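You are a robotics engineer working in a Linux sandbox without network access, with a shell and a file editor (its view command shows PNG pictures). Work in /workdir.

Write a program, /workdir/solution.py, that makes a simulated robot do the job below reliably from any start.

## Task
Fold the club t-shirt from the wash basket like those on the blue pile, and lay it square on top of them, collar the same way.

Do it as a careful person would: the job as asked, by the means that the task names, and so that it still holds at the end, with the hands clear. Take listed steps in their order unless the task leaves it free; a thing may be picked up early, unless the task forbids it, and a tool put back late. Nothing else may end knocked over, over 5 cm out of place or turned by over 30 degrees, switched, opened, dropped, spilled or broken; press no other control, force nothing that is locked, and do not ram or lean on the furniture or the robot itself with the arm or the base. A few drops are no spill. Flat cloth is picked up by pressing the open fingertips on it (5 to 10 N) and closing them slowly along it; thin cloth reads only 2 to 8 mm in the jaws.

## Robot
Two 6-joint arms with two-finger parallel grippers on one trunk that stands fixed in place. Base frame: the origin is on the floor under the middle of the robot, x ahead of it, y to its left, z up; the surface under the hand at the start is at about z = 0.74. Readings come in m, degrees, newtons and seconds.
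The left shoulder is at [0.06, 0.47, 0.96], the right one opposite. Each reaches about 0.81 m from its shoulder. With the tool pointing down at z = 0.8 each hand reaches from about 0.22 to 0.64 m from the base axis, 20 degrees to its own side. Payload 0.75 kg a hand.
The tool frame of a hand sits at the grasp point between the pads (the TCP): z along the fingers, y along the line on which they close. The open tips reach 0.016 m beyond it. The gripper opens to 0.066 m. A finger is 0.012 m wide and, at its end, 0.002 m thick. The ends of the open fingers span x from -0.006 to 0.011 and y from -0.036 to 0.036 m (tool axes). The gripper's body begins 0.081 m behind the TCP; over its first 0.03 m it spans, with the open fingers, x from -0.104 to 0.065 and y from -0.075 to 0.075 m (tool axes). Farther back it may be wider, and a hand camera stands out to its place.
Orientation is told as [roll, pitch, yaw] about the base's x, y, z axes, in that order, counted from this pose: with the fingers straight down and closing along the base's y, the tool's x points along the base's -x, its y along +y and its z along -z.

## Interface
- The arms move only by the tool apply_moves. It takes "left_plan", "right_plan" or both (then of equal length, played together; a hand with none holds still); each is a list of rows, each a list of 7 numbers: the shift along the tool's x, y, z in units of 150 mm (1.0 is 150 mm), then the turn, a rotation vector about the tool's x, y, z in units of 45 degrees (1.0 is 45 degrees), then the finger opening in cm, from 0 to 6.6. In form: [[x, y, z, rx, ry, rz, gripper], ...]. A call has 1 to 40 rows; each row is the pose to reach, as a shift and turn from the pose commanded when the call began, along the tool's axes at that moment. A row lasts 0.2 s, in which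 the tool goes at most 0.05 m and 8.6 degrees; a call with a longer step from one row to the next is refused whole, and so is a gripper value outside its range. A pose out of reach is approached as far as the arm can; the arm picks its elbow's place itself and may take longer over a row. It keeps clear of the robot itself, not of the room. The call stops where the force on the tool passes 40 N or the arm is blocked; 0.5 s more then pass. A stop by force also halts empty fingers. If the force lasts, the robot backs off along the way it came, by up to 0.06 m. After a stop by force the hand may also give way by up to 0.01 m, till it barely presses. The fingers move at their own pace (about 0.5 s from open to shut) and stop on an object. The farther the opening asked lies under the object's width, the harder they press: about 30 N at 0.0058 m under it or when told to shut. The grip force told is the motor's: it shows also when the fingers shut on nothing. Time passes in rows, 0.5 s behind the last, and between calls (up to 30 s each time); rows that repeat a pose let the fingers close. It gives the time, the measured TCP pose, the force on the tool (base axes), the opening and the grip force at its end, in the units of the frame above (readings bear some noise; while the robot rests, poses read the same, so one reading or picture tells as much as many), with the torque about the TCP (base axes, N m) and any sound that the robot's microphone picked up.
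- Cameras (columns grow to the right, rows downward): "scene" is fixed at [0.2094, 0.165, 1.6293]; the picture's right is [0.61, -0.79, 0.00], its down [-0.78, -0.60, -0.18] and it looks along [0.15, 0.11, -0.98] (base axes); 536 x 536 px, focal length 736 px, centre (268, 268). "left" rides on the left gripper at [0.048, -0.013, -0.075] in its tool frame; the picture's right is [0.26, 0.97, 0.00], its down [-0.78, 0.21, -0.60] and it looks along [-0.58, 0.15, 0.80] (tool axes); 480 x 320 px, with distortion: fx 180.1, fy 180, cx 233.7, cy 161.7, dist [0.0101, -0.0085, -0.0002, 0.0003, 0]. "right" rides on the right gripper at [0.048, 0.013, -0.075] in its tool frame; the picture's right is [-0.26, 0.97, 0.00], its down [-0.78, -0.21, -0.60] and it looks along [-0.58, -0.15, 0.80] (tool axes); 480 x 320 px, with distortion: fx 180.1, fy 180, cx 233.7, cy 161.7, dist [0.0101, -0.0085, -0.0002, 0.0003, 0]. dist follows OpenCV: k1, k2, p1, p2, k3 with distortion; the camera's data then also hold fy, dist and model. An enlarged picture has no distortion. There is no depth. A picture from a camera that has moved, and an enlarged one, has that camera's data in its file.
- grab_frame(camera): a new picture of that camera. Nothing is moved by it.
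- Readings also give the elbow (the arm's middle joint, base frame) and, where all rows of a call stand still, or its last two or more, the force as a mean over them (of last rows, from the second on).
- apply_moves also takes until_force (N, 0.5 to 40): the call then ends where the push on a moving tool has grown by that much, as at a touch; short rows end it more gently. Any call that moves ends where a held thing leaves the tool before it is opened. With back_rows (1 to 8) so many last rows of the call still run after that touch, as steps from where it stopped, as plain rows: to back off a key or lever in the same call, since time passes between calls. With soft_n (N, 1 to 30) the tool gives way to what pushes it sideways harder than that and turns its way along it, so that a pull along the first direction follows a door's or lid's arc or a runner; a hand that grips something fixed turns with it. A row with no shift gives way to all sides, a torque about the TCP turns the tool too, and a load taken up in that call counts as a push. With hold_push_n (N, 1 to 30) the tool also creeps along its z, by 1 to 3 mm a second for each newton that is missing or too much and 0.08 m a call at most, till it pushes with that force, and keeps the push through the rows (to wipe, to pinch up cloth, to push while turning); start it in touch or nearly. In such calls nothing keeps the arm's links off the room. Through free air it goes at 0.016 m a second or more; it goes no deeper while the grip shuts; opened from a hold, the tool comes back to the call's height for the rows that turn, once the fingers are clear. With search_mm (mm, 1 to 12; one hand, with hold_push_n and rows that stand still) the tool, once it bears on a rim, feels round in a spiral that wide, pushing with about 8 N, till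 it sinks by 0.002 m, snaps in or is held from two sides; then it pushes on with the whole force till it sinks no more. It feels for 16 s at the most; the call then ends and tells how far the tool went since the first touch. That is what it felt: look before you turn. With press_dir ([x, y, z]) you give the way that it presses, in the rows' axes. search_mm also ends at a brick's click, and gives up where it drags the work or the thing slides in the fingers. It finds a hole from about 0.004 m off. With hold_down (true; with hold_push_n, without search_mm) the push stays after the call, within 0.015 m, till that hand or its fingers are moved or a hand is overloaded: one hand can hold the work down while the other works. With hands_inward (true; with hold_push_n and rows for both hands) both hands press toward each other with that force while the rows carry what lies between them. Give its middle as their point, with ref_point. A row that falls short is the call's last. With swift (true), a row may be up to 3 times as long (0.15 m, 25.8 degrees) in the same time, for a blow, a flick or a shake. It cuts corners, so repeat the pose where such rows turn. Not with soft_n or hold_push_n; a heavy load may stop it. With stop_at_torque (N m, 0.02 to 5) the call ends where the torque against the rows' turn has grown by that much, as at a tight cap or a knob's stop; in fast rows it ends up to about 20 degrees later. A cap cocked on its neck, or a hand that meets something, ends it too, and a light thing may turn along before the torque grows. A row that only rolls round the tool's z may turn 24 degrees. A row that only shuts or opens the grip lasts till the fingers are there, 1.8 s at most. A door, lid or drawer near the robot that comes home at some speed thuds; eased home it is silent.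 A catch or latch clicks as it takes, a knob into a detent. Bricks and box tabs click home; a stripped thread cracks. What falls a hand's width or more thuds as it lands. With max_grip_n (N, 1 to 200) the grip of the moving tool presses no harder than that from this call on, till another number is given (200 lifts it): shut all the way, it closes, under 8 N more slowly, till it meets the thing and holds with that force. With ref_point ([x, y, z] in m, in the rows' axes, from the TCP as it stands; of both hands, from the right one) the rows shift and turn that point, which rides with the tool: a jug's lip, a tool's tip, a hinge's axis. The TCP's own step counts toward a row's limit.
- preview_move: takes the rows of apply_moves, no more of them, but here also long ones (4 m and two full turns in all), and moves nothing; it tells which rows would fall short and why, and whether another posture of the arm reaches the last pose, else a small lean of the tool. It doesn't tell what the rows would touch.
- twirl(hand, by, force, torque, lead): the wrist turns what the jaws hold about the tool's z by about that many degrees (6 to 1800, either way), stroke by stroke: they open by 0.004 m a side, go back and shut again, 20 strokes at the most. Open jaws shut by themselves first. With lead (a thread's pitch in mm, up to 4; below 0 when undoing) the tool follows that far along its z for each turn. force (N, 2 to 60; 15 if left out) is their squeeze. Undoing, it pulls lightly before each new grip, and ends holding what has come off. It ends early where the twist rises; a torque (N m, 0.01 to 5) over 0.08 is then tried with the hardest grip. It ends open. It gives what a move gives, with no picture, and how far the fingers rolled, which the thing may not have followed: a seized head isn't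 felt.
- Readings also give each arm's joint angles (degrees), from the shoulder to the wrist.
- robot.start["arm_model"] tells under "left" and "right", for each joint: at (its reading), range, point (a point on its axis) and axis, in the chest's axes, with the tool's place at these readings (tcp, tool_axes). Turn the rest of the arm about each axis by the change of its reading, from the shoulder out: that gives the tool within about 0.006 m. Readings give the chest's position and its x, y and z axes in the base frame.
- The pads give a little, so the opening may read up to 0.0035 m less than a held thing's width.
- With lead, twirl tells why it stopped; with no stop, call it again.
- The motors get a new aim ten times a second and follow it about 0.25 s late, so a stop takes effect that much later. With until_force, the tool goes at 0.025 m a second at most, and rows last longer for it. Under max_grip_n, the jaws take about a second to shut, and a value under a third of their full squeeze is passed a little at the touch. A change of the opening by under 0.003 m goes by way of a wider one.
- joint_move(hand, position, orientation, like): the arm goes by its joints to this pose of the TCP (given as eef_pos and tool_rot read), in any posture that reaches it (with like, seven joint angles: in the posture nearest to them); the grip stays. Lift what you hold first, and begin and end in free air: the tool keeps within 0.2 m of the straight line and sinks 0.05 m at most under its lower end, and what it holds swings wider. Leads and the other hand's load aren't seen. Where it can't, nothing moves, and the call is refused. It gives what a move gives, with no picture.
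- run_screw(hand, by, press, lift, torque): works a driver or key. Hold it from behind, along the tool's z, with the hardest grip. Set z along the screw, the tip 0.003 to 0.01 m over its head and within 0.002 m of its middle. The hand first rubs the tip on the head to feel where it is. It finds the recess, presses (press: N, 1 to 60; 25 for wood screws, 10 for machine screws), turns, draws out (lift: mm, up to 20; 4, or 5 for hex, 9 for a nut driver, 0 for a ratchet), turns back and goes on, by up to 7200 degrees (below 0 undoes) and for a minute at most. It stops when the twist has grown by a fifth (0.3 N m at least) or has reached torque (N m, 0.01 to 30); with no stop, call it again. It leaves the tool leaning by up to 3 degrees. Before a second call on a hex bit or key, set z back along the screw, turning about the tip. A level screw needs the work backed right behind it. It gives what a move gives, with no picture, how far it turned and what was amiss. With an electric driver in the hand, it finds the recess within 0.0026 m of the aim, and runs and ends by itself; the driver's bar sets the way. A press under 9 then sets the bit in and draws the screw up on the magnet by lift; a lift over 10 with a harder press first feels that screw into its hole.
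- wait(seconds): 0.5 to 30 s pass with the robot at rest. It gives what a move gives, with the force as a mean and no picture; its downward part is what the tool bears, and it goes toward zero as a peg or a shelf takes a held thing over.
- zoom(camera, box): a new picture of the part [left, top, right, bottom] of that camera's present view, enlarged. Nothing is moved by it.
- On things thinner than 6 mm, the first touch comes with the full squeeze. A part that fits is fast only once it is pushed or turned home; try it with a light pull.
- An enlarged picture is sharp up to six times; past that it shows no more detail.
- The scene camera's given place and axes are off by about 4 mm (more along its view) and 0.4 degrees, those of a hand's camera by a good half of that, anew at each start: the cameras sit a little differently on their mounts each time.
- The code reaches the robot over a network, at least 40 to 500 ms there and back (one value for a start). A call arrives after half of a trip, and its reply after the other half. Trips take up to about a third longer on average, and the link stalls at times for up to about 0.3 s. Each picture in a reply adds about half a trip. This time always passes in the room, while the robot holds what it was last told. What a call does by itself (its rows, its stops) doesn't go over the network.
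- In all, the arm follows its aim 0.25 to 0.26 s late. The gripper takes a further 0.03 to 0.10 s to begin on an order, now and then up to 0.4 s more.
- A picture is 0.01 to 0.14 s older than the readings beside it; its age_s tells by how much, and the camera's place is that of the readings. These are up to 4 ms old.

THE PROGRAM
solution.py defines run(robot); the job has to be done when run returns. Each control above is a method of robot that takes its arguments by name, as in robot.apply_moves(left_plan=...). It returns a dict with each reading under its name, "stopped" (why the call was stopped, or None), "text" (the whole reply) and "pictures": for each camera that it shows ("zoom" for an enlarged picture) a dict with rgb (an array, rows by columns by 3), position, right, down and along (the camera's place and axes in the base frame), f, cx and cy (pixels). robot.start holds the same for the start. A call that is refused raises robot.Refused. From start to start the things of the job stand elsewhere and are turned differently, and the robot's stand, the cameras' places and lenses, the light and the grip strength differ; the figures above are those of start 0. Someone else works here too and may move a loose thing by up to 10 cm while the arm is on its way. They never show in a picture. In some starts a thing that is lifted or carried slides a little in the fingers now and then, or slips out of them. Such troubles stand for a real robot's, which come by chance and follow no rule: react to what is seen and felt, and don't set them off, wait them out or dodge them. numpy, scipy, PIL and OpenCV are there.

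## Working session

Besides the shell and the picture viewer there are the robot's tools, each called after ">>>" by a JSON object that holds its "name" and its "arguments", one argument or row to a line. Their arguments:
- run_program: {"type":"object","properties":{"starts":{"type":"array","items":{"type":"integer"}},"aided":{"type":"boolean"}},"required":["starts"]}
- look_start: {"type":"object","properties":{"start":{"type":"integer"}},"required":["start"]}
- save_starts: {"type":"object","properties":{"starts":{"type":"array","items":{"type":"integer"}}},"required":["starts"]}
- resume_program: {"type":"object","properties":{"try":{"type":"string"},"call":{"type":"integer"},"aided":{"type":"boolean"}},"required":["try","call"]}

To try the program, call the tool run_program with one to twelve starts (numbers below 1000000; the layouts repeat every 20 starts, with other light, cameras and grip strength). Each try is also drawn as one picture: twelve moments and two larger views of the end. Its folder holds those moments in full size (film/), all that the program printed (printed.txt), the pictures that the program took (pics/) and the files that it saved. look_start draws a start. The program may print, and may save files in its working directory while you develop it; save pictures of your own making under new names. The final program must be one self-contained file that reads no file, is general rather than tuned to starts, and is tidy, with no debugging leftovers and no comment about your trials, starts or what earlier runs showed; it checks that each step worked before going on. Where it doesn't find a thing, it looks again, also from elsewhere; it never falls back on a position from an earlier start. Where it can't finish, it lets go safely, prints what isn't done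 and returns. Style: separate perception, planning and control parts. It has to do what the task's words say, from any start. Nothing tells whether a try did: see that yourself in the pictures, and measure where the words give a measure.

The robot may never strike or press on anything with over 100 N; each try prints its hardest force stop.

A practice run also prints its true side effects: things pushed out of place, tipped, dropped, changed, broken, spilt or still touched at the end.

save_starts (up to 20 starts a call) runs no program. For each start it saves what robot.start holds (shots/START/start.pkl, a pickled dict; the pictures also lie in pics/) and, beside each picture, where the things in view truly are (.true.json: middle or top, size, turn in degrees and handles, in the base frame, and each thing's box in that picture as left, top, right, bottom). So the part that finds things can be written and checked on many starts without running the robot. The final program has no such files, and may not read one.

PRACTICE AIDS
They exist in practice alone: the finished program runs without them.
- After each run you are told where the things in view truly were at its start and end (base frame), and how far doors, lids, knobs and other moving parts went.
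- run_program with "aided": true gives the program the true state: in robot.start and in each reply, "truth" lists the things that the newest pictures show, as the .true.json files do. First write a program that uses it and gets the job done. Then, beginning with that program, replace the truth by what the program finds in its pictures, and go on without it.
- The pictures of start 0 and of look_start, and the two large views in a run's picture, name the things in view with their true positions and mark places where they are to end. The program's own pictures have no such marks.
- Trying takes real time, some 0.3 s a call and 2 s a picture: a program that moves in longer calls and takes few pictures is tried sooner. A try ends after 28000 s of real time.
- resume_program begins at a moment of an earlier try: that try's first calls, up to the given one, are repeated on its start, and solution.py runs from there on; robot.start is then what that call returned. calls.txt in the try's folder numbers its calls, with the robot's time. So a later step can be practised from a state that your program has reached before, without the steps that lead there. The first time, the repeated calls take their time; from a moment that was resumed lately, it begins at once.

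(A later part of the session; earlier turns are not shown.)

```bash
cd /workdir && cat src/d_control.py src/z_debug.py
```

```text
# =============================================================================
# Control
# =============================================================================


class Arm:
    """One arm's last readings and the pose it was last told."""

    def __init__(self, hand, reply):
        self.hand, self.kinematics = hand, Kinematics(hand)
        self.read(reply)
        self.told = Pose(self.p + 0.006 * UP, TOOL_DOWN, OPEN)
        self.table_offset = 0.002

    def read(self, reply):
        self.p = np.array(reply[f'{self.hand}_eef_pos'])
        turned = Rotation.from_euler('xyz', reply[f'{self.hand}_tool_rot'], degrees=True)
        self.axes = turned.as_matrix() @ TOOL_DOWN
        self.gap = reply[f'{self.hand}_finger_gap']
        self.force = np.array(reply[f'{self.hand}_ft_force'])

    @property
    def lag(self):
        return self.p - self.told.p

    @property
    def holding(self):
        return self.told.opening == SHUT and self.gap > 0.0007

    def row(self, pose):
        shift = self.told.axes.T @ (pose.p - self.told.p) / 0.15
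        swing = Rotation.from_matrix(self.told.axes.T @ pose.axes).as_rotvec(degrees=True) / 45
        return [float(value) for value in (*shift, *swing, pose.opening)]

    def raised(self, height, xy=(0, 0)):
        return Pose(self.told.p + [*xy, height])


class Hands:
    """Moves the arms, takes the pictures, and checks each grip."""

    def __init__(self, robot):
        self.robot = robot
        self.left, self.right = Arm('left', robot.start), Arm('right', robot.start)
        self.arms = self.left, self.right

    @property
    def span(self):
        return length((self.left.p - self.right.p)[:2])

    def play(self, paths, swift=False):
        """Run one pose a row for each arm. A call that ends early is a setback."""
        count = max(len(path) for path in paths.values())
        paths = {arm: path + path[-1:] * (count - len(path)) for arm, path in paths.items()}
        for first in range(0, count, 40):
            chunks = {arm: path[first:first + 40] for arm, path in paths.items()}
            plans = {f'{arm.hand}_plan': [arm.row(pose) for pose in chunk] for arm, chunk in chunks.items()}
            t0 = _time.time()  #DBG
            try:
                reply = self.robot.apply_moves(swift=swift, **plans)
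            except self.robot.Refused as refusal:
                raise Setback(f'a move was refused: {refusal}') from refusal
            trouble = reply['stopped'] or 'out of reach' in reply['text'] and 'a pose was out of reach'
            for arm in self.arms:
                arm.read(reply)
            for arm, chunk in chunks.items():
                opening = SHUT if arm.gap < 0.012 else min(100 * arm.gap, OPEN)
                arm.told = Pose(arm.p, arm.axes, opening) if trouble else chunk[-1]
                log(f"  {reply['clock']:.1f} {arm.hand[0]} {chunk[-1].p} e{((arm.p - chunk[-1].p) * 1000).round().astype(int)} F{arm.force.round().astype(int)} tilt {np.degrees(np.arccos(-arm.told.axes[2, 2].clip(-1, 1))):.0f} gap {arm.gap * 1000:.1f} q{np.delete(reply[arm.hand + '_joint angles'], 2).round().astype(int)} t{_time.time() - t0:.0f}")  #DBG
            _dbg['clock'] = reply['clock']; _dbg['calls'] = _dbg.get('calls', 0) + 1  #DBG
            if trouble: log('TEXT', [l for l in reply['text'].splitlines() if not l.startswith(('left_', 'right_', 'chest', 'clock', 'truth'))])  #DBG
            if reply['stopped'] or trouble and any(length(arm.p - chunk[-1].p) > 0.025 for arm, chunk in chunks.items()):
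                raise Setback(trouble)

    def move(self, goals, step=0.04):
        """Go in straight lines through the goals, of which each arm has the same number."""
        paths = {arm: [arm.told] for arm in goals}
        for leg in zip(*goals.values()):
            count = 1
            while True:
                lines = {arm: arm.kinematics.line(paths[arm][-1], goal, count)
                         for arm, goal in zip(goals, leg)}
                excess = max(coarseness(paths[arm][-1:] + lines[arm], step, 8.0) for arm in goals)
                if excess <= 1:
                    break
                if count > 60:
                    raise OutOfReach('no smooth way leads there')
                count = max(count + 1, int(count * excess))
            for arm in goals:
                paths[arm] += lines[arm]
        self.play({arm: path[1:] for arm, path in paths.items()})

    def move_both(self, pairs, step=0.04):
        self.move(dict(zip(self.arms, zip(*pairs))), step)

    def travel(self, goals):
        """Take empty hands quickly through free air, drawn in on the way where need be."""
        paths = {}
        for arm, goal in goals.items():
            kinematics = arm.kinematics
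            goal = goal._replace(axes=kinematics.lean(goal.p, goal.axes))
            if coarseness([arm.told, goal], 0.002, 0.5) < 1 and goal.opening == arm.told.opening:
                continue
            path = kinematics.sweep(arm.told, goal, 0.10, 18)
            floor = min(arm.told.p[2], goal.p[2], TABLE_Z + 0.16) - 0.015
            if any(pose.p[2] < floor or not kinematics.clear(*pose[:2]) for pose in path[:-1]):
                q = kinematics.joints(*path[len(path) // 2][:2])
                via = kinematics.pose((q[0], -5, 95, 0, 90, q[5]), goal.opening)
                path = kinematics.sweep(arm.told, via, 0.10, 18) + kinematics.sweep(via, goal, 0.10, 18)
            paths[arm] = path
        if paths:
            self.play(paths, swift=True)

    def pause(self):
        """Let the arms come to rest."""
        self.robot.wait(seconds=0.6)

    def view(self, camera, box=None):
        reply = self.robot.grab_frame(camera=camera) if box is None else self.robot.zoom(camera=camera, box=box)
        picture = reply['pictures'][camera if box is None else 'zoom']
        note_truth(reply)  #DBG
        if camera == 'scene':
            return View(picture)
        return View(picture, camera, getattr(self, camera).told.opening)

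    def hover(self, spots, above):
        """Bring each hand to that height over its spot, coming down last so that it lags little."""
        self.travel({arm: spot._replace(p=spot.p + (above + 0.07) * UP) for arm, spot in spots.items()})
        self.move({arm: [spot._replace(p=spot.p + above * UP)] for arm, spot in spots.items()})

    def press(self, points, force=6.0):
        """Lower the hovering hands onto the points until the fingertips bear on what is there."""
        sag = {arm: arm.lag[2] for arm in points}

        def over(arm, height):
            return Pose(points[arm] - [*arm.lag[:2], sag[arm]] + height * UP)

        self.move({arm: [over(arm, arm.p[2] - p[2]), over(arm, 0.016)] for arm, p in points.items()}, 0.03)
        free = {arm: arm.force[2] for arm in points}
        self.move({arm: [over(arm, arm.table_offset - 0.002)] for arm in points}, 0.012)
        for _ in range(8):
            light = [arm for arm in points if arm.force[2] - free[arm] < force - 2.5]
            if not light:
                break
            self.move({arm: [arm.raised(-0.0028)] for arm in light})
        else:
            raise Setback('the fingers met nothing')
        excess = {arm: arm.force[2] - free[arm] - force for arm in points}
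        if max(excess.values()) > 3:
            self.move({arm: [arm.raised(excess[arm] / 2500)] for arm in points if excess[arm] > 3})

    def pinch(self, grips, cloth):
        """Pinch up cloth at the grips, each corrected by a close look from the hand itself."""
        spots = {}
        for arm, grip in grips.items():
            axes = arm.kinematics.grip_axes(grip)
            spots[arm] = Pose(at(grip.xy, grip.height + tip_drop(axes, grip.opening)), axes, grip.opening)
        self.hover(spots, 0.035 + cloth.cover.thickness)
        points = {}
        for arm, grip in grips.items():
            shift, misfit = shift_seen(self.view(arm.hand), cloth, grip.xy)
            log('shift', arm.hand, shift, round(float(misfit), 3))  #DBG
            if misfit > 0.2:
                raise Setback('the shirt is not where it was seen')
            points[arm] = spots[arm].p + [*shift, 0]
        self.press(points, max(grip.force for grip in grips.values()))
        self.move({arm: [Pose(opening=SHUT)] for arm in grips})
        for arm, grip in grips.items():
            if arm.gap < grip.bulk:
                deeper = arm.raised(-0.0015 if arm.force[2] < grip.force + 2 else 0.0)
                self.move({arm: [deeper._replace(opening=grip.opening + 0.6), Pose(opening=SHUT)]})
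            arm.table_offset = np.clip(arm.p[2] - points[arm][2], -0.006, 0.008)
        if not all(arm.holding for arm in grips):
            raise Setback('a pinch came up empty')
        return [points[arm] - spots[arm].p for arm in grips]

    def release(self, arms, opening=5.0, apart=0.0, onward=(0, 0)):
        """Open the hands, brush the pinched cloth over by moving onward, and lift them off, drawing apart."""
        away = apart * unit((self.left.told.p - self.right.told.p)[:2])
        self.move({arm: [Pose(opening=opening), arm.raised(0.004, onward),
                         arm.raised(0.12, onward + (away if arm is self.left else -away))] for arm in arms})

    def put_down(self, arm):
        """Lower what the hand may still hold onto the table, and lift the hand clear."""
        other = self.left if arm is self.right else self.right
        if arm.holding and arm.p[2] > TABLE_Z + 0.14:
            if not other.holding:
                self.travel({other: REST[other.hand]})
            self.move({arm: [Pose(at(arm.p if other.holding else BETWEEN_HANDS, 0.04))]})
        if arm.p[2] <= TABLE_Z + 0.14:
            self.move({arm: [arm.raised(0.01)]})
            self.release([arm], max(arm.told.opening, 4.0))

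    def drag(self, arm, path):
        """Hang what the hand holds at the head of the path and draw it out along the rest."""
        if arm.told.p[2] < TABLE_Z + 0.25:
            self.move({arm: [Pose(at(arm.told.p, 0.25))]}, 0.048)
        self.play({arm: arm.kinematics.sweep(arm.told, path[0], 0.048, 8.3)})
        self.move({arm: path[1:]}, 0.045)
        self.release([arm], 6.0)

    def lay(self, path, step=0.04, opening=5.0, apart=0.03, onward=(0, 0)):
        """Hang what both hands hold at the head of the path and lay it down along the rest."""
        self.move_both(path[:2])
        self.move_both(path[2:], step)
        self.release(self.arms, opening, apart, onward)

    def bear_on(self, spot):
        """Press the open right hand on the folded shirt."""
        self.hover({self.right: spot}, 0.05)
        self.press({self.right: spot.p + 0.013 * UP})

    def shove(self, path):
        """Slide what the right hand bears on, at the head of the path, along the rest."""
        arm = self.right
        offset, lag = arm.told.p - path[0].p, arm.lag
        self.move({arm: [pose._replace(p=pose.p + offset) for pose in path[1:]]}, 0.03)
        short = (lag - arm.lag)[:2]
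        self.move({arm: [arm.raised(0.0, short), arm.raised(0.11, short)]})
import time as _time
_dbg = {'file': None, 'n': 0}
np.set_printoptions(precision=3, suppress=True, linewidth=250, legacy='1.25')
def log(*a):
    if _dbg['file'] is None: _dbg['file'] = open('log.txt', 'w')
    print(*a, file=_dbg['file'], flush=True)
def lie_text(l):
    f = lambda g: f'{g(-1):.1f}/{g(1):.1f}'
    return f'sc {l.score:.2f}={l.parts[0]:.2f}-{l.parts[1]:.2f} sp {l.spill:.2f} yaw {l.place.yaw:.0f} up {int(l.face_up)} A {l.cloth.area:.3f}|co {l.collar():.1f} sh {f(l.shoulder)} sl {f(l.sleeve)}|fl {f(l.flank)} he {f(l.hem)}'
def draw(view, patch, cloth=None, shapes=(), marks=(), text='', h=0.004):
    c, seen = view.top(patch, h)
    im = np.ascontiguousarray((215 * np.clip(c, 0, 1.2) ** 0.8 * (0.45 + 0.55 * seen[..., None])).clip(0, 255).astype(np.uint8)[::-1, ::-1])
    px = lambda p: (int(round(im.shape[1] - 1 - (p[1] - patch.low[1]) / patch.cell)), int(round(im.shape[0] - 1 - (p[0] - patch.low[0]) / patch.cell)))
    if cloth is not None:
        for p in cloth.edge.points: cv2.circle(im, px(p), 0, (0, 255, 0), -1)
    for s in shapes:
        for p in s: cv2.circle(im, px(p), 1, (255, 0, 0), -1)
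    for k, p in enumerate(marks): cv2.circle(im, px(p), 4, ((255, 255, 0), (255, 0, 255))[k % 2], 2)
    for k, t in enumerate(text.split('|')):
        cv2.putText(im, t, (2, 11 + 12 * k), 0, 0.38, (255, 255, 255), 3); cv2.putText(im, t, (2, 11 + 12 * k), 0, 0.38, (0, 0, 0), 1)
    return im
def show(name, *a, **k):
    _dbg['n'] += 1
    cv2.imwrite(f"d{_dbg['n']:03d}_{name}.png", draw(*a, **k)[..., ::-1])
WORK = Patch((0.17, -0.52), (0.77, 0.18), 0.0025)
import pickle as _pickle, os as _os, copy as _copy
def note_truth(reply):
    for t in reply.get('truth') or []:
        if t['name'].startswith('blue club'): _dbg['truth'] = t
def truth_text():
    t = _dbg.get('truth')
    return f"TRUE {t['own_corners']} neck {t['neck']} top {t['top_z']} box {[c[:2] for c in t.get('corners', [])]}" if t else ''
def label_truth(im, patch):
    t = _dbg.get('truth')
    if t:
        for n, p in zip(('H0', 'H1', 'S2', 'S3', 'N'), t['own_corners'] + [t['neck']]):
            q = (int(im.shape[1] - 1 - (p[1] - patch.low[1]) / patch.cell), int(im.shape[0] - 1 - (p[0] - patch.low[0]) / patch.cell))
            cv2.circle(im, q, 2, (0, 0, 0), -1); cv2.putText(im, n, (q[0] + 3, q[1] - 2), 0, 0.36, (0, 0, 0), 1)
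def show(name, view, patch, *a, **k):
    _dbg['n'] += 1
    im = draw(view, patch, *a, **k)
    if name not in ('close', 'basket', 'pile'): label_truth(im, patch)
    cv2.imwrite(f"d{_dbg['n']:03d}_{name}.png", im[..., ::-1])
def dump(name, view, table):
    d = dict(view.__dict__); d['colour'] = np.float16(d['colour'])
    _pickle.dump(dict(view=d, table=table._asdict(), truth=_dbg.get('truth')), open(f"d{_dbg['n']:03d}_{name}.pkl", 'wb'))
def show_lie(job, lie, move):
    act = move.name.upper() + (f'{move.way:+d}' if move.name == 'side' else '')
    log('LIE', act, lie_text(lie), truth_text())
    show('lie', lie.cloth.view, WORK, None, [lie.outline.points[::2]], [g.xy for g in move.grips], f'|{act} {lie.score:.2f} A {lie.cloth.area:.3f} up {int(lie.face_up)}')
    dump('lie', lie.cloth.view, job.table)
def show_folded(name, view, f, other=None):
    em = f.emblem and f'{((f.emblem.xy - EMBLEM) * 1000).round().astype(int)} {f.emblem.yaw:.0f}'
    text = f'|{name} {f.place.xy} {f.place.yaw:.1f}|L {f.long:.3f} W {f.wide:.3f} b {f.bulge:.3f} d {f.dent:.3f}|em {em} wr {f.wrinkled * 1e4:.1f}'
    log('FOLDED', text, truth_text() if name != 'pile' else '')
    r = 0.26 if name == 'strip' else 0.182
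    show(name, view, Patch(f.place.xy - [r, r * 16 / 13], f.place.xy + [r - 1e-6, r * 16 / 13 - 1e-6], r / 130), f.cloth, [g.neck.to_table(g.outline.points) for g in (f, other) if g], [], text, f.cloth.cover.thickness)
    dump(name, view, _dbg['job'].table)
def show_pair(view, packet, pile):
    own = pile.place.to_own(packet.place.xy)
    log('NOTE', f'rel {(own * 1000).round().astype(int)} {packet.place.yaw - pile.place.yaw:.1f}'); log(truth_text())
    c = (packet.place.xy + pile.place.xy) / 2
    show('pair', view, Patch(c - [.26, .32], c + [.26 - 1e-6, .32 - 1e-6], .002), None, [g.neck.to_table(g.outline.points) for g in (packet, pile)], [], f'|{own} {packet.place.yaw - pile.place.yaw:.1f}', .02)
    dump('pair', view, _dbg['job'].table)
X = dict(@X@)
LOOSE = @LOOSE@
STOP_BEFORE = @STOP@
MAX_CLOCK = @CLOCK@
RESUME = @RESUME@
def _plain(v):
    if isinstance(v, Place): return ('Place', v.xy, v.yaw)
    if isinstance(v, Table): return ('Table', v._asdict())
    if isinstance(v, Folded): return ('Folded', {k: _plain(x) for k, x in v.__dict__.items() if k != 'cloth'})
    return v
def _unplain(v):
    if isinstance(v, tuple) and v and isinstance(v[0], str):
        if v[0] == 'Place': return Place(*v[1:])
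        if v[0] == 'Table': return Table(v[1]['near'], v[1]['left'])
        if v[0] == 'Folded':
            f = Folded.__new__(Folded); f.__dict__.update({k: _unplain(x) for k, x in v[1].items()}); return f
    return v
def dbg_step(job, step):
    clock = _dbg.get('clock', 0); _dbg['job'] = job
    log(f'STEP {step.__name__} at {clock}')
    st = {k: _plain(v) for k, v in job.__dict__.items() if k not in ('hands', 'plan')}
    _dbg.setdefault('states', []).append((clock, step.__name__, st, [(tuple(a.told), a.table_offset) for a in job.hands.arms]))
    _pickle.dump(_dbg['states'], open('states.pkl', 'wb'))
    return step.__name__ in STOP_BEFORE or clock > MAX_CLOCK
def dbg_watch(hands, path):
    for pair in path:
        hands.move_both([pair], 0.03)
        for c in ('right', 'scene'): note_truth(hands.robot.grab_frame(camera=c))
        t = _dbg['truth']; log('   W', t['own_corners'], t['neck'])
    return path[-1:] * 2 + [[p._replace(p=p.p - 0.001 * UP) for p in path[-1]]]
def dbg_side(hands):
    if 'side' not in _dbg:
        k = hands.left.kinematics; p = at((0.26, -0.05), 0.22)
        hands.travel({hands.left: Pose(p, pointing(k.azimuth(p), 14), OPEN)}); hands.pause()
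        v = hands.view('left'); c = _dbg['job'].pile.place
        _dbg['side'] = v.box_around(c.to_table([(-.15, -.15), (.33, .2), (-.15, .2), (.33, -.15)]))
        b = _dbg['side']; d = min(12, b[1]); _dbg['side'] = [b[0], b[1] - d, b[2], b[3] - d]
    hands.robot.zoom(camera='left', box=_dbg['side'])
def dbg_transfer(hands, path, shift):
    dbg_side(hands)
    for pose in path[:-1]:
        hands.move({hands.right: [pose._replace(p=pose.p + shift)]}); dbg_side(hands)
    return path[-1:]
def dbg_resume(job):
    if not RESUME: return None
    clock = job.hands.robot.start['clock']
    c, name, st, arms = min(_pickle.load(open(RESUME + '/states.pkl', 'rb')), key=lambda s: abs(s[0] - clock))
    log('resumed', clock, c, name); _dbg['clock'] = clock
    job.__dict__.update({k: _unplain(v) for k, v in st.items()})
    for a, (told, off) in zip(job.hands.arms, arms): a.told, a.table_offset = Pose(*told), off
    job.plan = Planner(job.hands.left.kinematics, job.hands.right.kinematics, job.table); _dbg['job'] = job
    if not isinstance(job.pile.emblem, Place):
        job.pile.__dict__.pop('neck'); job.pile.emblem = Place(EMBLEM, 0.0); job.pile.thickness = PILE
        job.shirt_yaw, job.folds, job.cross_folds = job.packet_yaw or -100, 1, 2 * (name == 'turn_packet')
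    return getattr(job, {'halve': 'fold_across', 'turn_packet': 'fold_across'}.get(name, name))
```

```bash
cd /workdir && sed -n 1,420p src/b_perception.py
```

```text
# =============================================================================
# Perception
# =============================================================================

CLOTH_BLUE = 0.125
TABLE_SIZE = (0.604, 1.2)
BASKET_SIZE = np.array([0.23, 0.25])
BASKET_HEIGHT = 0.06

# How high the top of the cloth lies: spread, folded in thirds, folded in half, the pile, and the shirt on it.
FLAT, STRIP, PACKET, PILE, STACK = 0.006, 0.012, 0.02, 0.036, 0.058

# Outlines of the two fingers in the right hand's camera, as slopes of rays, by opening in cm.
FINGER_OUTLINES = {
    3.4: np.array([
        [(-2, 0.06), (-0.69, 0.06), (-0.23, -0.19), (-0.18, -0.11), (-0.35, 1), (-2, 1)],
        [(2, -0.34), (0.76, -0.29), (0.12, -0.29), (0.13, -0.20), (0.60, 1), (2, 1)]]),
    6.6: np.array([
        [(-2, 0.42), (-0.88, 0.18), (-0.33, -0.14), (-0.28, -0.08), (-0.46, 1), (-2, 1)],
        [(2, -0.28), (0.92, -0.30), (0.31, -0.31), (0.32, -0.20), (0.98, 1), (2, 1)]]),
}


class Table(NamedTuple):
    """Where the table's edges are."""
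    near: float
    left: float

    @property
    def far(self):
        return self.near + TABLE_SIZE[0]

    @property
    def right(self):
        return self.left - TABLE_SIZE[1]


# For each edge: the axis it bounds, and which way along that axis the table lies.
TABLE_SIDES = {'near': (0, 1), 'left': (1, -1), 'far': (0, -1)}


class Patch:
    """A rectangle of the table plane in square cells; arrays over it are indexed [x, y]."""

    def __init__(self, low, high, cell):
        self.low, self.cell = np.array(low, float), cell
        ticks = [np.arange(a, b, cell) for a, b in zip(low, high)]
        self.xy = np.stack(np.meshgrid(*ticks, indexing='ij'), -1)

    @classmethod
    def around(cls, xy, radius, cell):
        return cls(xy - radius, xy + radius + cell / 2, cell)

    def sample(self, image, xy, beyond=0.0):
        index = np.moveaxis((np.atleast_2d(xy) - self.low) / self.cell, -1, 0)
        return ndimage.map_coordinates(np.asarray(image, np.float32), index, order=1, cval=beyond)

    def disc(self, radius):
        size = 2 * round(radius / self.cell) + 1
        return cv2.getStructuringElement(cv2.MORPH_ELLIPSE, (size, size))

    def morph(self, mask, operation, radius):
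        return cv2.morphologyEx(mask.astype(np.uint8), operation, self.disc(radius)) > 0

    def blur(self, image, sigma):
        return cv2.GaussianBlur(np.asarray(image, np.float32), (0, 0), sigma / self.cell)


def blueness(colour):
    return (colour[..., 2] - colour[..., 0]) / (colour[..., 2] + colour[..., 0] + 0.2)


def redness(colour):
    return (colour[..., 0] - colour[..., 1]) / (colour[..., 0] + colour[..., 1] + 0.2)


class View:
    """A picture and its camera. Colours are scaled so that the bare table is white."""

    def __init__(self, picture, hand=None, opening=None):
        self.position = np.array(picture['position'], float)
        self.axes = np.column_stack([picture[k] for k in ('right', 'down', 'along')])
        self.focal = np.array([picture['f'], picture.get('fy', picture['f'])])
        self.centre = np.array([picture['cx'], picture['cy']]) - 0.5
        self.radial = np.array(picture.get('dist', (0, 0))[:2])
        rgb = np.asarray(picture['rgb'], np.float32)
        self.free = self._past_fingers(rgb.shape[:2], hand, opening)
        plain = rgb[(self.free > 0) & (rgb[..., 2] < 1.15 * rgb[..., 0] + 5)]
        if len(plain) < 200:
            raise Setback('a camera is covered')
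        self.colour = rgb / plain[plain[:, 2] >= np.percentile(plain[:, 2], 80)].mean(0)
        self.correction = np.zeros(6)

    def correct(self, change):
        """Turn the camera by a rotation vector (the first three numbers) and shift it."""
        self.mount = self.position  #DBG
        self.correction = change
        self.axes, self.position = cv2.Rodrigues(change[:3])[0] @ self.axes, self.position + change[3:]

    def _past_fingers(self, shape, hand, opening):
        free = np.full(shape, 255, np.uint8)
        if hand is None:
            return free
        (narrow, inner), (wide, outer) = FINGER_OUTLINES.items()
        outlines = inner + (outer - inner) * (opening - narrow) / (wide - narrow)
        for outline in outlines * [1 if hand == 'right' else -1, 1]:
            cv2.fillPoly(free, [np.int32(self.centre + self.focal * outline)], 0)
        return cv2.erode(free, np.ones((round(0.11 * self.focal[0]),) * 2, np.uint8))

    def pixels(self, xy, height=0.0):
        points = np.concatenate([xy, np.full(xy.shape[:-1] + (1,), TABLE_Z + height)], -1)
        rays = (points - self.position) @ self.axes
        slopes = rays[..., :2] / np.maximum(rays[..., 2:], 1e-3)
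        square = np.minimum(np.sum(slopes ** 2, -1, keepdims=True), 3.5)
        slopes = slopes * (1 + square * (self.radial[0] + square * self.radial[1]))
        return np.clip(self.centre + self.focal * slopes, -9999, 9999).astype(np.float32)

    def top(self, patch, height=0.0):
        """The patch as seen from above at that height: its colours, and where it is in sight."""
        pixels = self.pixels(patch.xy, height)
        colour = cv2.remap(self.colour, pixels, None, cv2.INTER_LINEAR,
                           borderMode=cv2.BORDER_REPLICATE)
        return colour, cv2.remap(self.free, pixels, None, cv2.INTER_LINEAR) == 255

    def box_around(self, xy):
        """A box of the picture's own shape that holds these table points with room to spare."""
        pixels, frame = self.pixels(xy), np.array(self.free.shape[::-1])
        size = frame * min(1, np.max((np.ptp(pixels, axis=0) + 24) / frame))
        low = np.clip((pixels.min(0) + pixels.max(0) - size) / 2, 0, frame - size)
        return [int(value) for value in (*low, *(low + size))]


def edge_points(view, side, low, high):
    """Points along the table's edge on that side, sought between `low` and `high`."""
    axis, inward = TABLE_SIDES[side]
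    corners = np.array([[0.1, -1.3], [0.95, 0.6]])
    corners[:, axis] = low, high
    patch = Patch(*corners, 0.004)
    colour, seen = view.top(patch)
    seen &= blueness(colour) <= 1.5 * CLOTH_BLUE
    light = patch.blur(colour[..., 0], 0.004)
    step = inward * (np.roll(light, -2, axis) - np.roll(light, 2, axis))
    step *= patch.morph(seen, cv2.MORPH_ERODE, 0.016) & (np.roll(light, -4 * inward, axis) > 0.55)
    step, xy = np.moveaxis(step, axis, 0)[4:-4], np.moveaxis(patch.xy, axis, 0)[4:-4]
    rows, columns = np.indices(step.shape)
    lines = []
    for slope in np.arange(-0.16, 0.161, 0.008):
        sheared = rows + np.round(slope * (columns - columns.mean())).astype(int)
        votes = np.clip(step[sheared % len(step), columns], 0, 0.25).sum(1)
        lines.append((votes.max(), sheared[votes.argmax()]))
    line = max(lines, key=lambda entry: entry[0])[1]
    band = np.clip(line + np.arange(-3, 4)[:, None], 0, len(step) - 1), columns[:7]
    strength = step[band].max(0)
    weight = np.maximum(step[band] - 0.5 * strength, 0)[..., None] + 1e-9
    points = ((weight * xy[band]).sum(0) / weight.sum(0))[strength > 0.12]
    points = points[patch.sample(seen, points - 0.024 * inward * np.eye(2)[axis]) > 0.99]
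    return points if len(points) >= 18 else points[:0]


def find_table(view):
    """The near and left edges of the table in the fixed camera's view."""
    near, left = edge_points(view, 'near', 0.05, 0.45), edge_points(view, 'left', -0.2, 0.7)
    if not len(near) or not len(left):
        raise Setback("the table's edges are not in sight")
    return Table(near=np.median(near[:, 0]), left=np.median(left[:, 1]))


def register(view, table, basket, usual=None):
    """Correct a hand camera's axes and place so that the table's edges run true.

    `usual` is the turn, in the camera's own axes, that a like view called for; with it one edge will do.
    """
    edges = {}
    for side in TABLE_SIDES:
        points = edge_points(view, side, getattr(table, side) - 0.15, getattr(table, side) + 0.15)
        if side == 'far':
            points = points[length(points - basket.xy) > 0.25]
        if len(points) > 30:
            edges[side] = np.array([at(xy, 0) for xy in points]) - view.position
    expected = np.zeros(6) if usual is None else np.append(view.axes @ usual, np.zeros(3))
    trust = np.repeat([0.05 if usual is None else 0.35, 1.5], 3)

    def errors(change, side):
        rays, position = edges[side] @ cv2.Rodrigues(change[:3])[0].T, view.position + change[3:]
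        axis = TABLE_SIDES[side][0]
        return position[axis] + rays[:, axis] * (TABLE_Z - position[2]) / rays[:, 2] - getattr(table, side)

    def misfit(change):
        nearness = {side: 0.8 / length(rays) ** 2 for side, rays in edges.items()}
        return np.concatenate([trust * (change - expected)]
                              + [nearness[side] * errors(change, side) for side in edges])

    change = least_squares(misfit, expected, loss='soft_l1', f_scale=0.01).x
    edges = {side: rays for side, rays in edges.items() if np.median(np.abs(errors(change, side))) < 0.02}
    change = least_squares(misfit, change, loss='soft_l1', f_scale=0.01).x
    if len(edges) < (2 if usual is None else 1) or length(change[:3]) > 0.2 or length(change[3:]) > 0.05:
        raise Setback("the table's edges are not in sight")
    log('register', np.degrees(change[:3]).round(1), 'own', np.degrees(change[:3] @ view.axes).round(1), {s: (len(edges[s]), round(float(np.median(errors(change, s))), 3), round(float(np.std(errors(change, s))), 3)) for s in edges}, change[3:])  #DBG
    view.correct(change)


def basket_rim():
    """Points along the middle of the basket's rim, in the basket's own axes."""
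    radius = 0.028
    core = BASKET_SIZE / 2 - radius
    outer = np.array([heading(a) for a in range(0, 360, 4)])
    outer /= np.abs(outer / (core + radius)).max(1, keepdims=True)
    inner = np.clip(outer, -core, core)
    return inner + radius * unit(outer - inner)


def find_basket(view, near_xy, within=0.13):
    """The basket's place from its bright rim. Its own x points away from the robot."""
    patch = Patch.around(np.asarray(near_xy), within + 0.171, 0.003)
    colour, seen = view.top(patch, BASKET_HEIGHT)
    light = patch.blur(colour[..., 1] + colour[..., 2], 0.002) / 2
    ridge = cv2.morphologyEx(light, cv2.MORPH_TOPHAT, patch.disc(0.012))
    ridge = np.minimum(ridge / 0.1, 1) * seen * (light > 0.55) * (blueness(colour) < CLOTH_BLUE)
    ridge, rim, fits = patch.blur(ridge, 0.002), basket_rim(), []
    for yaw in range(-46, 47, 2):
        stamp = np.zeros((115, 115), np.float32)
        cells = np.round(Place(np.zeros(2), yaw).to_table(rim) / patch.cell).astype(int) + 57
        stamp[tuple(cells.T)] = 1 / len(rim)
        scores = cv2.matchTemplate(ridge, stamp, cv2.TM_CCORR)
        i, j = np.unravel_index(scores.argmax(), scores.shape)
        fits.append((scores[i, j], Place(patch.xy[i + 57, j + 57], yaw)))
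    score, place = max(fits, key=lambda fit: fit[0])
    log('basket', round(float(score), 2), place)  #DBG
    return place if score > 0.25 else None


class Outline(NamedTuple):
    """Points along the edge of a shape, with the directions that point out of it."""
    points: np.ndarray
    normals: np.ndarray

    @classmethod
    def of_polygon(cls, corners, spacing=0.008):
        """The corners go round anticlockwise."""
        ring = np.vstack([corners, corners[:1]])
        run = np.concatenate([[0], np.cumsum(length(np.diff(ring, axis=0)))])
        marks = np.linspace(0, run[-1], round(run[-1] / spacing), endpoint=False)
        points = np.column_stack([np.interp(marks, run, column) for column in ring.T])
        along = unit(np.roll(points, -1, 0) - np.roll(points, 1, 0))
        return cls(points, along[:, ::-1] * [1, -1])

    def part(self, keep):
        return Outline(self.points[keep], self.normals[keep])

    def placed(self, place):
        return Outline(place.to_table(self.points), self.normals @ place.axes)

    def mirrored(self, line, where=True):
        flip = np.reshape(where, (-1, 1))
        return Outline(np.where(flip, line.mirror(self.points), self.points),
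                       np.where(flip, Place(np.zeros(2), line.yaw).mirror(self.normals), self.normals))


# The cut of the shirt. Its own origin is the neck, and x runs from the hem to the collar.
HALF_SHIRT = np.array([
    (0.0, 0.0), (0.003, 0.03), (0.013, 0.051), (-0.002, 0.066), (-0.029, 0.135), (-0.058, 0.19),
    (-0.097, 0.244), (-0.182, 0.196), (-0.171, 0.158), (-0.37, 0.154), (-0.422, 0.159)])
SHIRT_CORNERS = np.vstack([HALF_SHIRT, HALF_SHIRT[:0:-1] * [1, -1]])
SHIRT = Outline.of_polygon(SHIRT_CORNERS)
HEM_X, HEM_Y = HALF_SHIRT[-1]
CUFF = HALF_SHIRT[6]
COLLAR_X = HALF_SHIRT[:, 0].max()
SHIRT_LENGTH = COLLAR_X - HEM_X
EMBLEM, EMBLEM_AREA = np.array([-0.098, 0.0]), 0.0022


def folded_outline(long, wide):
    """The outline of a shirt folded to that size, collar showing."""
    top, wide = HALF_SHIRT[:7], min(wide, 0.3)
    shoulder = (np.interp(wide / 2, top[:, 1], top[:, 0]), wide / 2)
    half = np.vstack([top[top[:, 1] < wide / 2], shoulder, (COLLAR_X - long, wide / 2)])
    return Outline.of_polygon(np.vstack([half, half[:0:-1] * [1, -1]]))


class Cover:
    """Where cloth, bare table and the red of the emblem show on a patch.

    For a thing of some thickness the cloth is its footprint.
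    """

    def __init__(self, view, patch, thickness):
        self.patch, self.thickness = patch, thickness
        self.cloth = np.ones(patch.xy.shape[:2], bool)
        self.bare = ~self.cloth
        for height in (0.004, thickness):
            colour, self.seen = view.top(patch, height)
            self.dye = np.clip(blueness(colour) / (2 * CLOTH_BLUE), 0, 1)
            self.red = patch.morph(self.seen & (redness(colour) > 0.25), cv2.MORPH_OPEN, 0.003)
            dyed = patch.morph(self.seen & (self.dye > 0.5), cv2.MORPH_OPEN, 0.003) | self.red
            printed = patch.morph(self.red, cv2.MORPH_DILATE, 0.04)
            dyed |= printed & patch.morph(dyed, cv2.MORPH_CLOSE, 0.03)
            dyed = ndimage.binary_fill_holes(dyed)
            self.dark = patch.morph(~dyed & (colour[..., 0] < 0.3), cv2.MORPH_OPEN, 0.006)
            self.cloth &= dyed
            self.bare |= self.seen & ~dyed
        self.shade = colour[..., 2]

    def furrows(self):
        """Where plain cloth shows the narrow shadow of a wrinkle."""
        plain = self.patch.morph(self.cloth & (self.dye > 0.95), cv2.MORPH_ERODE, 0.006)
        light = self.patch.blur(self.shade, 0.002)
        around = cv2.morphologyEx(light * plain, cv2.MORPH_CLOSE, self.patch.disc(0.012))
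        return plain & (light < 0.86 * around)


class Edge:
    """The seen edge of a piece of cloth, onto which outlines can be fitted."""

    def __init__(self, points, normals):
        self.points, self.normals = points, normals
        self._tree = cKDTree(np.hstack([points, 0.02 * normals]))

    def gaps(self, outline):
        """How far each point of the outline is from a like-facing bit of edge, and from which."""
        return self._tree.query(np.hstack([outline.points, 0.02 * outline.normals]))

    def agreement(self, outline, tolerance=0.01):
        return np.exp(-0.5 * (self.gaps(outline)[0] / tolerance) ** 2)

    def snap(self, outline, place, reaches=(0.025, 0.02, 0.015, 0.012, 0.012, 0.012)):
        """The place near the given one at which the outline lies best on the edge."""
        for reach in reaches:
            placed = outline.placed(place)
            gaps, nearest = self.gaps(placed)
            weight = 1 / (1 + (gaps / reach) ** 2) ** 2
            points, normals = placed.points, self.normals[nearest]
            pivot = weight @ points / weight.sum()
            swing = np.sum((points - pivot) * normals[:, ::-1] * [1, -1], 1)
            design = np.column_stack([normals, swing / 0.1])
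            errors = np.sum((self.points[nearest] - points) * normals, 1)
            step = np.linalg.solve(design.T * weight @ design + 0.2 * np.eye(3),
                                   design.T * weight @ errors)
            motion = Place(pivot + step[:2], np.degrees(step[2] / 0.1))
            place = Place(motion.to_table(place.xy - pivot), wrap(place.yaw + motion.yaw))
        return place

    def candidates(self, outline, count=30):
        """Places at which much of the outline runs along the edge."""
        ballot, found = Patch.around(self.points.mean(0), 0.5, 0.01), []
        size = len(ballot.xy)
        for yaw in range(-180, 180, 5):
            turned = outline.placed(Place(np.zeros(2), yaw))
            own, seen = np.nonzero(turned.normals @ self.normals.T > 0.95)
            origins = self.points[seen] - turned.points[own]
            cells = np.round((origins - ballot.low) / ballot.cell).astype(int)
            cells = cells[((cells >= 0) & (cells < size)).all(1)]
            votes = np.bincount(cells @ [size, 1], minlength=size * size).reshape(size, size)
            votes = ballot.blur(votes, 0.011)
            for _ in range(2):
                i, j = np.unravel_index(votes.argmax(), votes.shape)
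                found.append((votes[i, j], Place(ballot.xy[i, j], yaw)))
                votes[max(i - 4, 0):i + 5, max(j - 4, 0):j + 5] = 0
        found.sort(key=lambda entry: -entry[0])
        return [self.snap(outline, place) for _, place in found[:count]]


class Cloth:
    """One piece of cloth as it lies on the table."""

    def __init__(self, cover, mask):
        self.cover, patch = cover, cover.patch
        self.cells = patch.xy[mask]
        self.centre = self.cells.mean(0)
        self.area = len(self.cells) * patch.cell ** 2
        print_cells = patch.xy[cover.red & mask]
        self.emblem_area = len(print_cells) * patch.cell ** 2
        self.emblem = print_cells.mean(0) if self.emblem_area > 1e-4 else None
        rings = cv2.findContours(mask.astype(np.uint8), cv2.RETR_EXTERNAL, cv2.CHAIN_APPROX_NONE)[0]
        ring = patch.low + patch.cell * max(rings, key=len)[:, 0, ::-1]
        edge = Outline.of_polygon(ndimage.gaussian_filter1d(ring, 1.2, axis=0, mode='wrap'), 0.004)
        edge = Outline(edge.points + edge.normals * patch.cell / 2, edge.normals)
        in_sight = patch.sample(cover.bare | mask, edge.points + 0.006 * edge.normals) > 0.5
        self.hidden_edge = 0.004 * np.sum(~in_sight)
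        self.edge = Edge(*(edge.part(in_sight) if in_sight.sum() > 20 else edge))
        self._distances = patch.cell * cv2.distanceTransform(np.uint8(~mask), cv2.DIST_L2, 5)

    def distance(self, xy):
        return self.cover.patch.sample(self._distances, xy, beyond=1.0)

    def creases(self):
        """Long straight stretches of the edge that run along the table; the cloth is on their left."""
        hull = cv2.convexHull(self.edge.points.astype(np.float32))
        corners = cv2.approxPolyDP(hull, 0.018, True)[:, 0]
        for start, end in zip(corners, np.roll(corners, -1, 0)):
            if abs(end[1] - start[1]) > 0.22:
                stretch = np.linspace([0, 0], [length(end - start), 0], 40)
                line = self.edge.snap(Outline(stretch, np.tile([0, -1], (40, 1))),
                                      Place(start, bearing(end - start)))
                if 0.004 * np.sum(np.abs(line.to_own(self.edge.points)[:, 1]) < 0.012) > 0.27:
                    yield line

    def tip(self, direction, near=None, within=0.07):
        """The point of the edge that stands out farthest that way, if need be near a given point."""
        points = self.edge.points
        if near is not None:
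            distance = length(points - near)
            points = points[distance <= max(within, distance.min())]
        return points[np.argmax(points @ direction)]

    def corners(self, direction):
        """The corners of the cloth, sharp ones that stand out that way first."""
        def merit(tip):
            fullness = np.sum(length(self.cells - tip) < 0.045) * (self.cover.patch.cell / 0.045) ** 2 / np.pi
            return tip @ direction - 2.5 * max(fullness - 0.3, 0)

        corners = []
        for tip in sorted((self.tip(heading(a)) for a in range(0, 360, 15)), key=merit, reverse=True):
            if all(length(tip - other) > 0.05 for other in corners):
                corners.append(tip)
        return corners

    def inward(self, tip):
        """The direction from a tip into the cloth behind it."""
        return unit(self.cells[length(self.cells - tip) < 0.06].mean(0) - tip)
```

```bash
cd /workdir && sed -n 420,660p src/b_perception.py
```

```text
    def behind(self, tip):
        """Where to pinch to get hold of a tip."""
        return tip + 0.025 * self.inward(tip)


def find_cloths(view, table, thickness, besides=None):
    """The pieces of cloth on the table, the largest first, leaving out the folded `besides`."""
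    patch = Patch((table.near - 0.08, table.right + 0.03), (table.far + 0.04, table.left + 0.08), 0.002)
    cover = Cover(view, patch, thickness)
    wanted = cover.cloth if besides is None else cover.cloth & ~besides.holds(patch.xy, 0.012)
    labels, _ = ndimage.label(wanted)
    areas = np.bincount(labels.ravel())[1:] * patch.cell ** 2
    return [Cloth(cover, labels == k + 1) for k in np.argsort(-areas) if areas[k] > 0.009]


def shift_seen(view, cloth, xy):
    """Where a close view has the cloth round a point, less where the map has it; and the misfit."""
    close = Cover(view, Patch.around(xy, 0.1, 0.002), cloth.cover.thickness)
    weight = np.exp(-0.5 * (length(close.patch.xy - xy) / 0.045) ** 2) * (close.seen & ~close.dark)
    weight = np.float32(weight / max(weight.sum(), 1))
    wide = Patch.around(xy, 0.13, 0.002)
    mapped = wide.blur(cloth.cover.patch.sample(cloth.cover.dye, wide.xy), 0.002)
    dye = close.patch.blur(close.dye, 0.003)
    misfit = (cv2.matchTemplate(mapped ** 2, weight, cv2.TM_CCORR) + np.sum(weight * dye ** 2)
              - 2 * cv2.matchTemplate(mapped, weight * dye, cv2.TM_CCORR))
    shifts = -Patch.around(np.zeros(2), 0.03, 0.002).xy
    best = np.unravel_index(np.argmin(misfit + 15 * length(shifts) ** 2), misfit.shape)
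    show('close', view, Patch.around(xy, 0.1, 0.001), None, [cloth.edge.points + shifts[best]], [xy, xy + shifts[best]], f'{shifts[best]} {misfit[best]:.3f}', cloth.cover.thickness)  #DBG
    return shifts[best], misfit[best]


class Lie:
    """A reading of the cloth as the flat shirt, with what is beyond a crease folded over or under."""

    def __init__(self, cloth, place, crease):
        if crease.to_own(place.to_table([HEM_X / 3, 0]))[1] < 0:
            place = Place(crease.mirror(place.xy), wrap(2 * crease.yaw - place.yaw))
        self.cloth, self.place, self.crease = cloth, place, crease
        flat = SHIRT.placed(place)
        self.beyond = crease.to_own(flat.points)[:, 1] < 0
        outline = flat.mirrored(crease, self.beyond)
        self.agreement = cloth.edge.agreement(outline, 0.012)
        cut = Outline(cloth.edge.points, cloth.edge.normals).part(crease.to_own(cloth.edge.points)[:, 1] > 0.02)
        explained = Edge(*outline).agreement(cut, 0.013).mean()
        missing = np.clip(cloth.distance(outline.points) / 0.04 - 0.25, 0, 1).mean()
        cells = cloth.cells[::197]
        depths = [depth_in(SHIRT_CORNERS, place.to_own(xy)) for xy in (cells, crease.mirror(cells))]
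        self.spill = np.mean(np.max(depths, axis=0) < -0.015)
        self.face_up = cloth.emblem is not None and \
            length(cloth.emblem - self.where(EMBLEM)) < 0.09 - 0.045 * min(cloth.emblem_area / EMBLEM_AREA, 1)
        self.score = explained - missing - self.spill - 0.03 * heading(place.yaw)[1]
        if cloth.emblem_area > 1e-3:
            self.score += 0.1 if self.face_up else -0.2
        self.outline, self.parts = outline, (explained, missing)  #DBG

    def where(self, own, place=None):
        """Where a point of the shirt lies."""
        xy = (place or self.place).to_table(own)
        return xy if self.crease.to_own(xy)[1] > 0 else self.crease.mirror(xy)

    def _is_free(self, own, margin):
        """Whether the part on the other side of the crease leaves this point of the shirt alone."""
        opposite = self.place.to_own(self.crease.mirror(self.place.to_table(own)))
        return depth_in(SHIRT_CORNERS, opposite)[0] < -margin

    def _corner(self, own, inner, within):
        """Where to pinch the corner of the cloth that stands for this corner of the shirt."""
        xy = self.where(own)
        tip = self.cloth.tip(unit(xy - self.where(inner)), xy, within + 0.015)
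        return self.cloth.behind(tip) if length(tip - xy) < within else None

    def _on_crease(self, own):
        return self.crease.to_own(self.where(own))[1] < 0.06

    def hem_corner(self, side):
        own = np.array([HEM_X, side * HEM_Y])
        if self._is_free(own, 0.0) or self._on_crease(own):
            return self._corner(own, own + [0.05, -0.03 * side], 0.075)
        return None

    def cuff_across(self, side):
        """The cuff diagonally across from that hem corner, unless the crease runs between the two."""
        own = CUFF * [1, -side]
        if self._on_crease(own):
            usable = not self._on_crease([HEM_X, side * HEM_Y])
        else:
            usable = self._is_free(own, 0.0)
        return self._corner(own, own + [0, 0.04 * side], 0.045) if usable else None

    def free_shoulder(self, side):
        for own in np.array([(-0.042, 0.115), (-0.032, 0.088), (-0.058, 0.15), (-0.075, 0.18)]) * [1, side]:
            xy, points = self.where(own, self.top), self.cloth.edge.points
            rim = points[length(points - self.where(own + [0.03, 0])).argmin()]
            if self._is_free(own, 0.008) and length(rim - xy) < 0.06:
                inward = self.cloth.inward(rim)
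                xy = xy + (0.021 - (xy - rim) @ inward) * inward
                on_cloth = self.cloth.distance(xy) == 0 and length(points - xy).min() > 0.012
                return xy if on_cloth else self.cloth.behind(rim)
        return None

    def folded(self, side):
        """What share of that side's edge lies close by the crease or beyond it."""
        points = self.place.to_table(SHIRT.points[SHIRT.points[:, 1] * side > 0.1])
        return np.mean(self.crease.to_own(points)[:, 1] < 0.03)

    def _fitted(self, keep, reach):
        keep = keep & ~self.beyond
        return self.cloth.edge.snap(SHIRT.part(keep), self.place, (reach,) * 4) if keep.sum() > 15 else self.place

    @property
    def top(self):
        """The shirt's place as its collar and shoulders have it."""
        x, y = SHIRT.points.T
        return self._fitted((x > -0.06) & (np.abs(y) < 0.17), 0.01)

    def bottom(self, side):
        """The shirt's place as the hem corner of that side has it."""
        x, y = SHIRT.points.T
        return self._fitted((x < -0.28) & (y * side > 0), 0.015)

    def shows(self, x_range, y_range):
        """How well the stretch of the shirt's edge within these own coordinates is seen."""
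        x, y = SHIRT.points.T
        keep = (min(x_range) <= x) & (x <= max(x_range)) & (min(y_range) <= y) & (y <= max(y_range))
        return self.agreement[keep].mean()

    def collar(self):
        return self.shows((-0.02, 0.02), (-0.06, 0.06))

    def shoulder(self, side):
        return self.shows((-0.06, 0.02), (0.055 * side, 0.15 * side))

    def sleeve(self, side):
        return self.shows((-0.19, 0), (0.16 * side, 0.3 * side))

    def flank(self, side):
        return self.shows((-0.41, -0.25), (0.14 * side, 0.2 * side))

    def hem(self, side):
        return self.shows((-0.45, -0.418), (0, 0.155 * side))


def read_lie(cloth):
    """The best reading of the cloth, with no crease or with one along a straight edge."""
    nowhere = Place(cloth.centre - [0, 2], 0.0)
    lies = [Lie(cloth, place, nowhere) for place in cloth.edge.candidates(SHIRT)]
    for crease in cloth.creases():
        crease = crease.shifted(0, -0.004)
        cut = Outline(cloth.edge.points, cloth.edge.normals).part(crease.to_own(cloth.edge.points)[:, 1] > 0.02)
        unfolded = Edge(*np.hstack([cut, cut.mirrored(crease)]))
        lies += [Lie(cloth, place, crease) for place in unfolded.candidates(SHIRT, 60)]
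    return max(lies, key=lambda lie: lie.score)


def find_emblem(cover, near, share=0.55):
    """The place of the emblem nearest to `near` of which that share shows, facing about the same way."""
    labels, count = ndimage.label(cover.red)
    blots = [cover.patch.xy[labels == k + 1] for k in range(count)]
    blots = [cells for cells in blots if len(cells) * cover.patch.cell ** 2 > share * EMBLEM_AREA]
    cells = min(blots, key=lambda cells: length(cells.mean(0) - near.xy), default=None)
    if cells is None or length(cells.mean(0) - near.xy) > 0.125:
        return None
    narrow_way = np.linalg.eigh(np.cov(cells.T))[1][:, 0]
    return Place(cells.mean(0), near.yaw + wrap(bearing(narrow_way) - near.yaw, 180))


class Folded:
    """A shirt that is folded to a rectangle: its middle, its size, and how neat it is."""

    def __init__(self, cloth, yaw=None):
        self.cloth, self.thickness = cloth, cloth.cover.thickness
        sides = cv2.minAreaRect(cloth.cells[::7].astype(np.float32))[1]
        if yaw is not None:
            sides = np.ptp(Place(cloth.centre, yaw).to_own(cloth.edge.points), axis=0)
        outline = folded_outline(max(sides), min(sides) - 0.01)
        places = [p for p in cloth.edge.candidates(outline) if yaw is None or abs(wrap(p.yaw - yaw)) < 45]
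        self._measure(max(places, key=lambda p: cloth.edge.agreement(outline.placed(p)).mean(),
                          default=Place(cloth.centre, yaw)))
        for _ in range(2):
            self._measure(cloth.edge.snap(self.outline, self.neck, reaches=(0.03,) * 4))
        self._judge()

    @property
    def neck(self):
        return self.place.shifted(self.long / 2 - COLLAR_X)

    @property
    def outline(self):
        return folded_outline(self.long, self.wide)

    def _measure(self, place):
        points = place.to_own(self.cloth.edge.points)
        normals = self.cloth.edge.normals @ place.axes.T

        def side(direction):
            facing = normals @ direction
            return np.median(points[facing >= min(0.85, facing.max())] @ direction)

        top, bottom = points[:, 0].max(), -side([-1, 0])
        left, right = side([0, 1]), -side([0, -1])
        self.long, self.wide = max(top - bottom, 0.1), max(left - right, 0.05)
        self.place = place.shifted((top + bottom) / 2, (left + right) / 2)

    def _judge(self):
        cover, points = self.cloth.cover, self.neck.to_own(self.cloth.edge.points)
        depths = depth_in(self.outline.points, points[points[:, 0] < -0.025])
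        self.bulge, self.dent = -depths.min(initial=0), depths.max(initial=0)
        furrows = cover.patch.xy[cover.furrows()]
        from_neck = length(furrows - self.neck.xy)
        on_show = self.holds(furrows, -0.018) & (from_neck > 0.06) & (from_neck < 0.22)
        self.wrinkled = on_show.sum() * cover.patch.cell ** 2
        emblem = find_emblem(cover, self.neck.shifted(*EMBLEM))
        self.emblem = emblem and Place(self.neck.to_own(emblem.xy), emblem.yaw - self.place.yaw)

    def holds(self, xy, margin=0.0):
        half = np.array([self.long, self.wide]) / 2 + margin
        return (np.abs(self.place.to_own(xy)) <= half).all(-1)

    def surroundings(self, margin):
        """The corners of a rectangle that leaves that margin round the shirt."""
        half = np.array([self.long, self.wide]) / 2 + margin
        return self.place.to_table(half * [(1, 1), (-1, 1), (-1, -1), (1, -1)])

    def follow(self, view, table):
        """The shirt as it lies now, near its place and maybe touching another; None if it lost its shape."""
        cloths = find_cloths(view, table, self.thickness)
        emblem = cloths and find_emblem(cloths[0].cover, self.neck.shifted(*self.emblem.xy), 0.3)
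        if not emblem:
            return None
        cloth = min(cloths, key=lambda cloth: cloth.distance(emblem.xy))
        neck = Place(emblem.xy, emblem.yaw - self.emblem.yaw).shifted(*-self.emblem.xy)
        guess = neck  #DBG
        neck = cloth.edge.snap(self.outline, neck, reaches=(0.01,) * 4)
        log('follow', neck.shifted(COLLAR_X - self.long / 2), guess.to_own(neck.xy), round(neck.yaw - guess.yaw, 1), cloth.edge.agreement(self.outline.placed(neck)).mean().round(2))  #DBG
        if cloth.edge.agreement(self.outline.placed(neck)).mean() < 0.45:
            return None
        moved = copy(self)
        moved.cloth, moved.place = cloth, neck.shifted(COLLAR_X - self.long / 2)
        cloth.view = view  #DBG
        return moved
```

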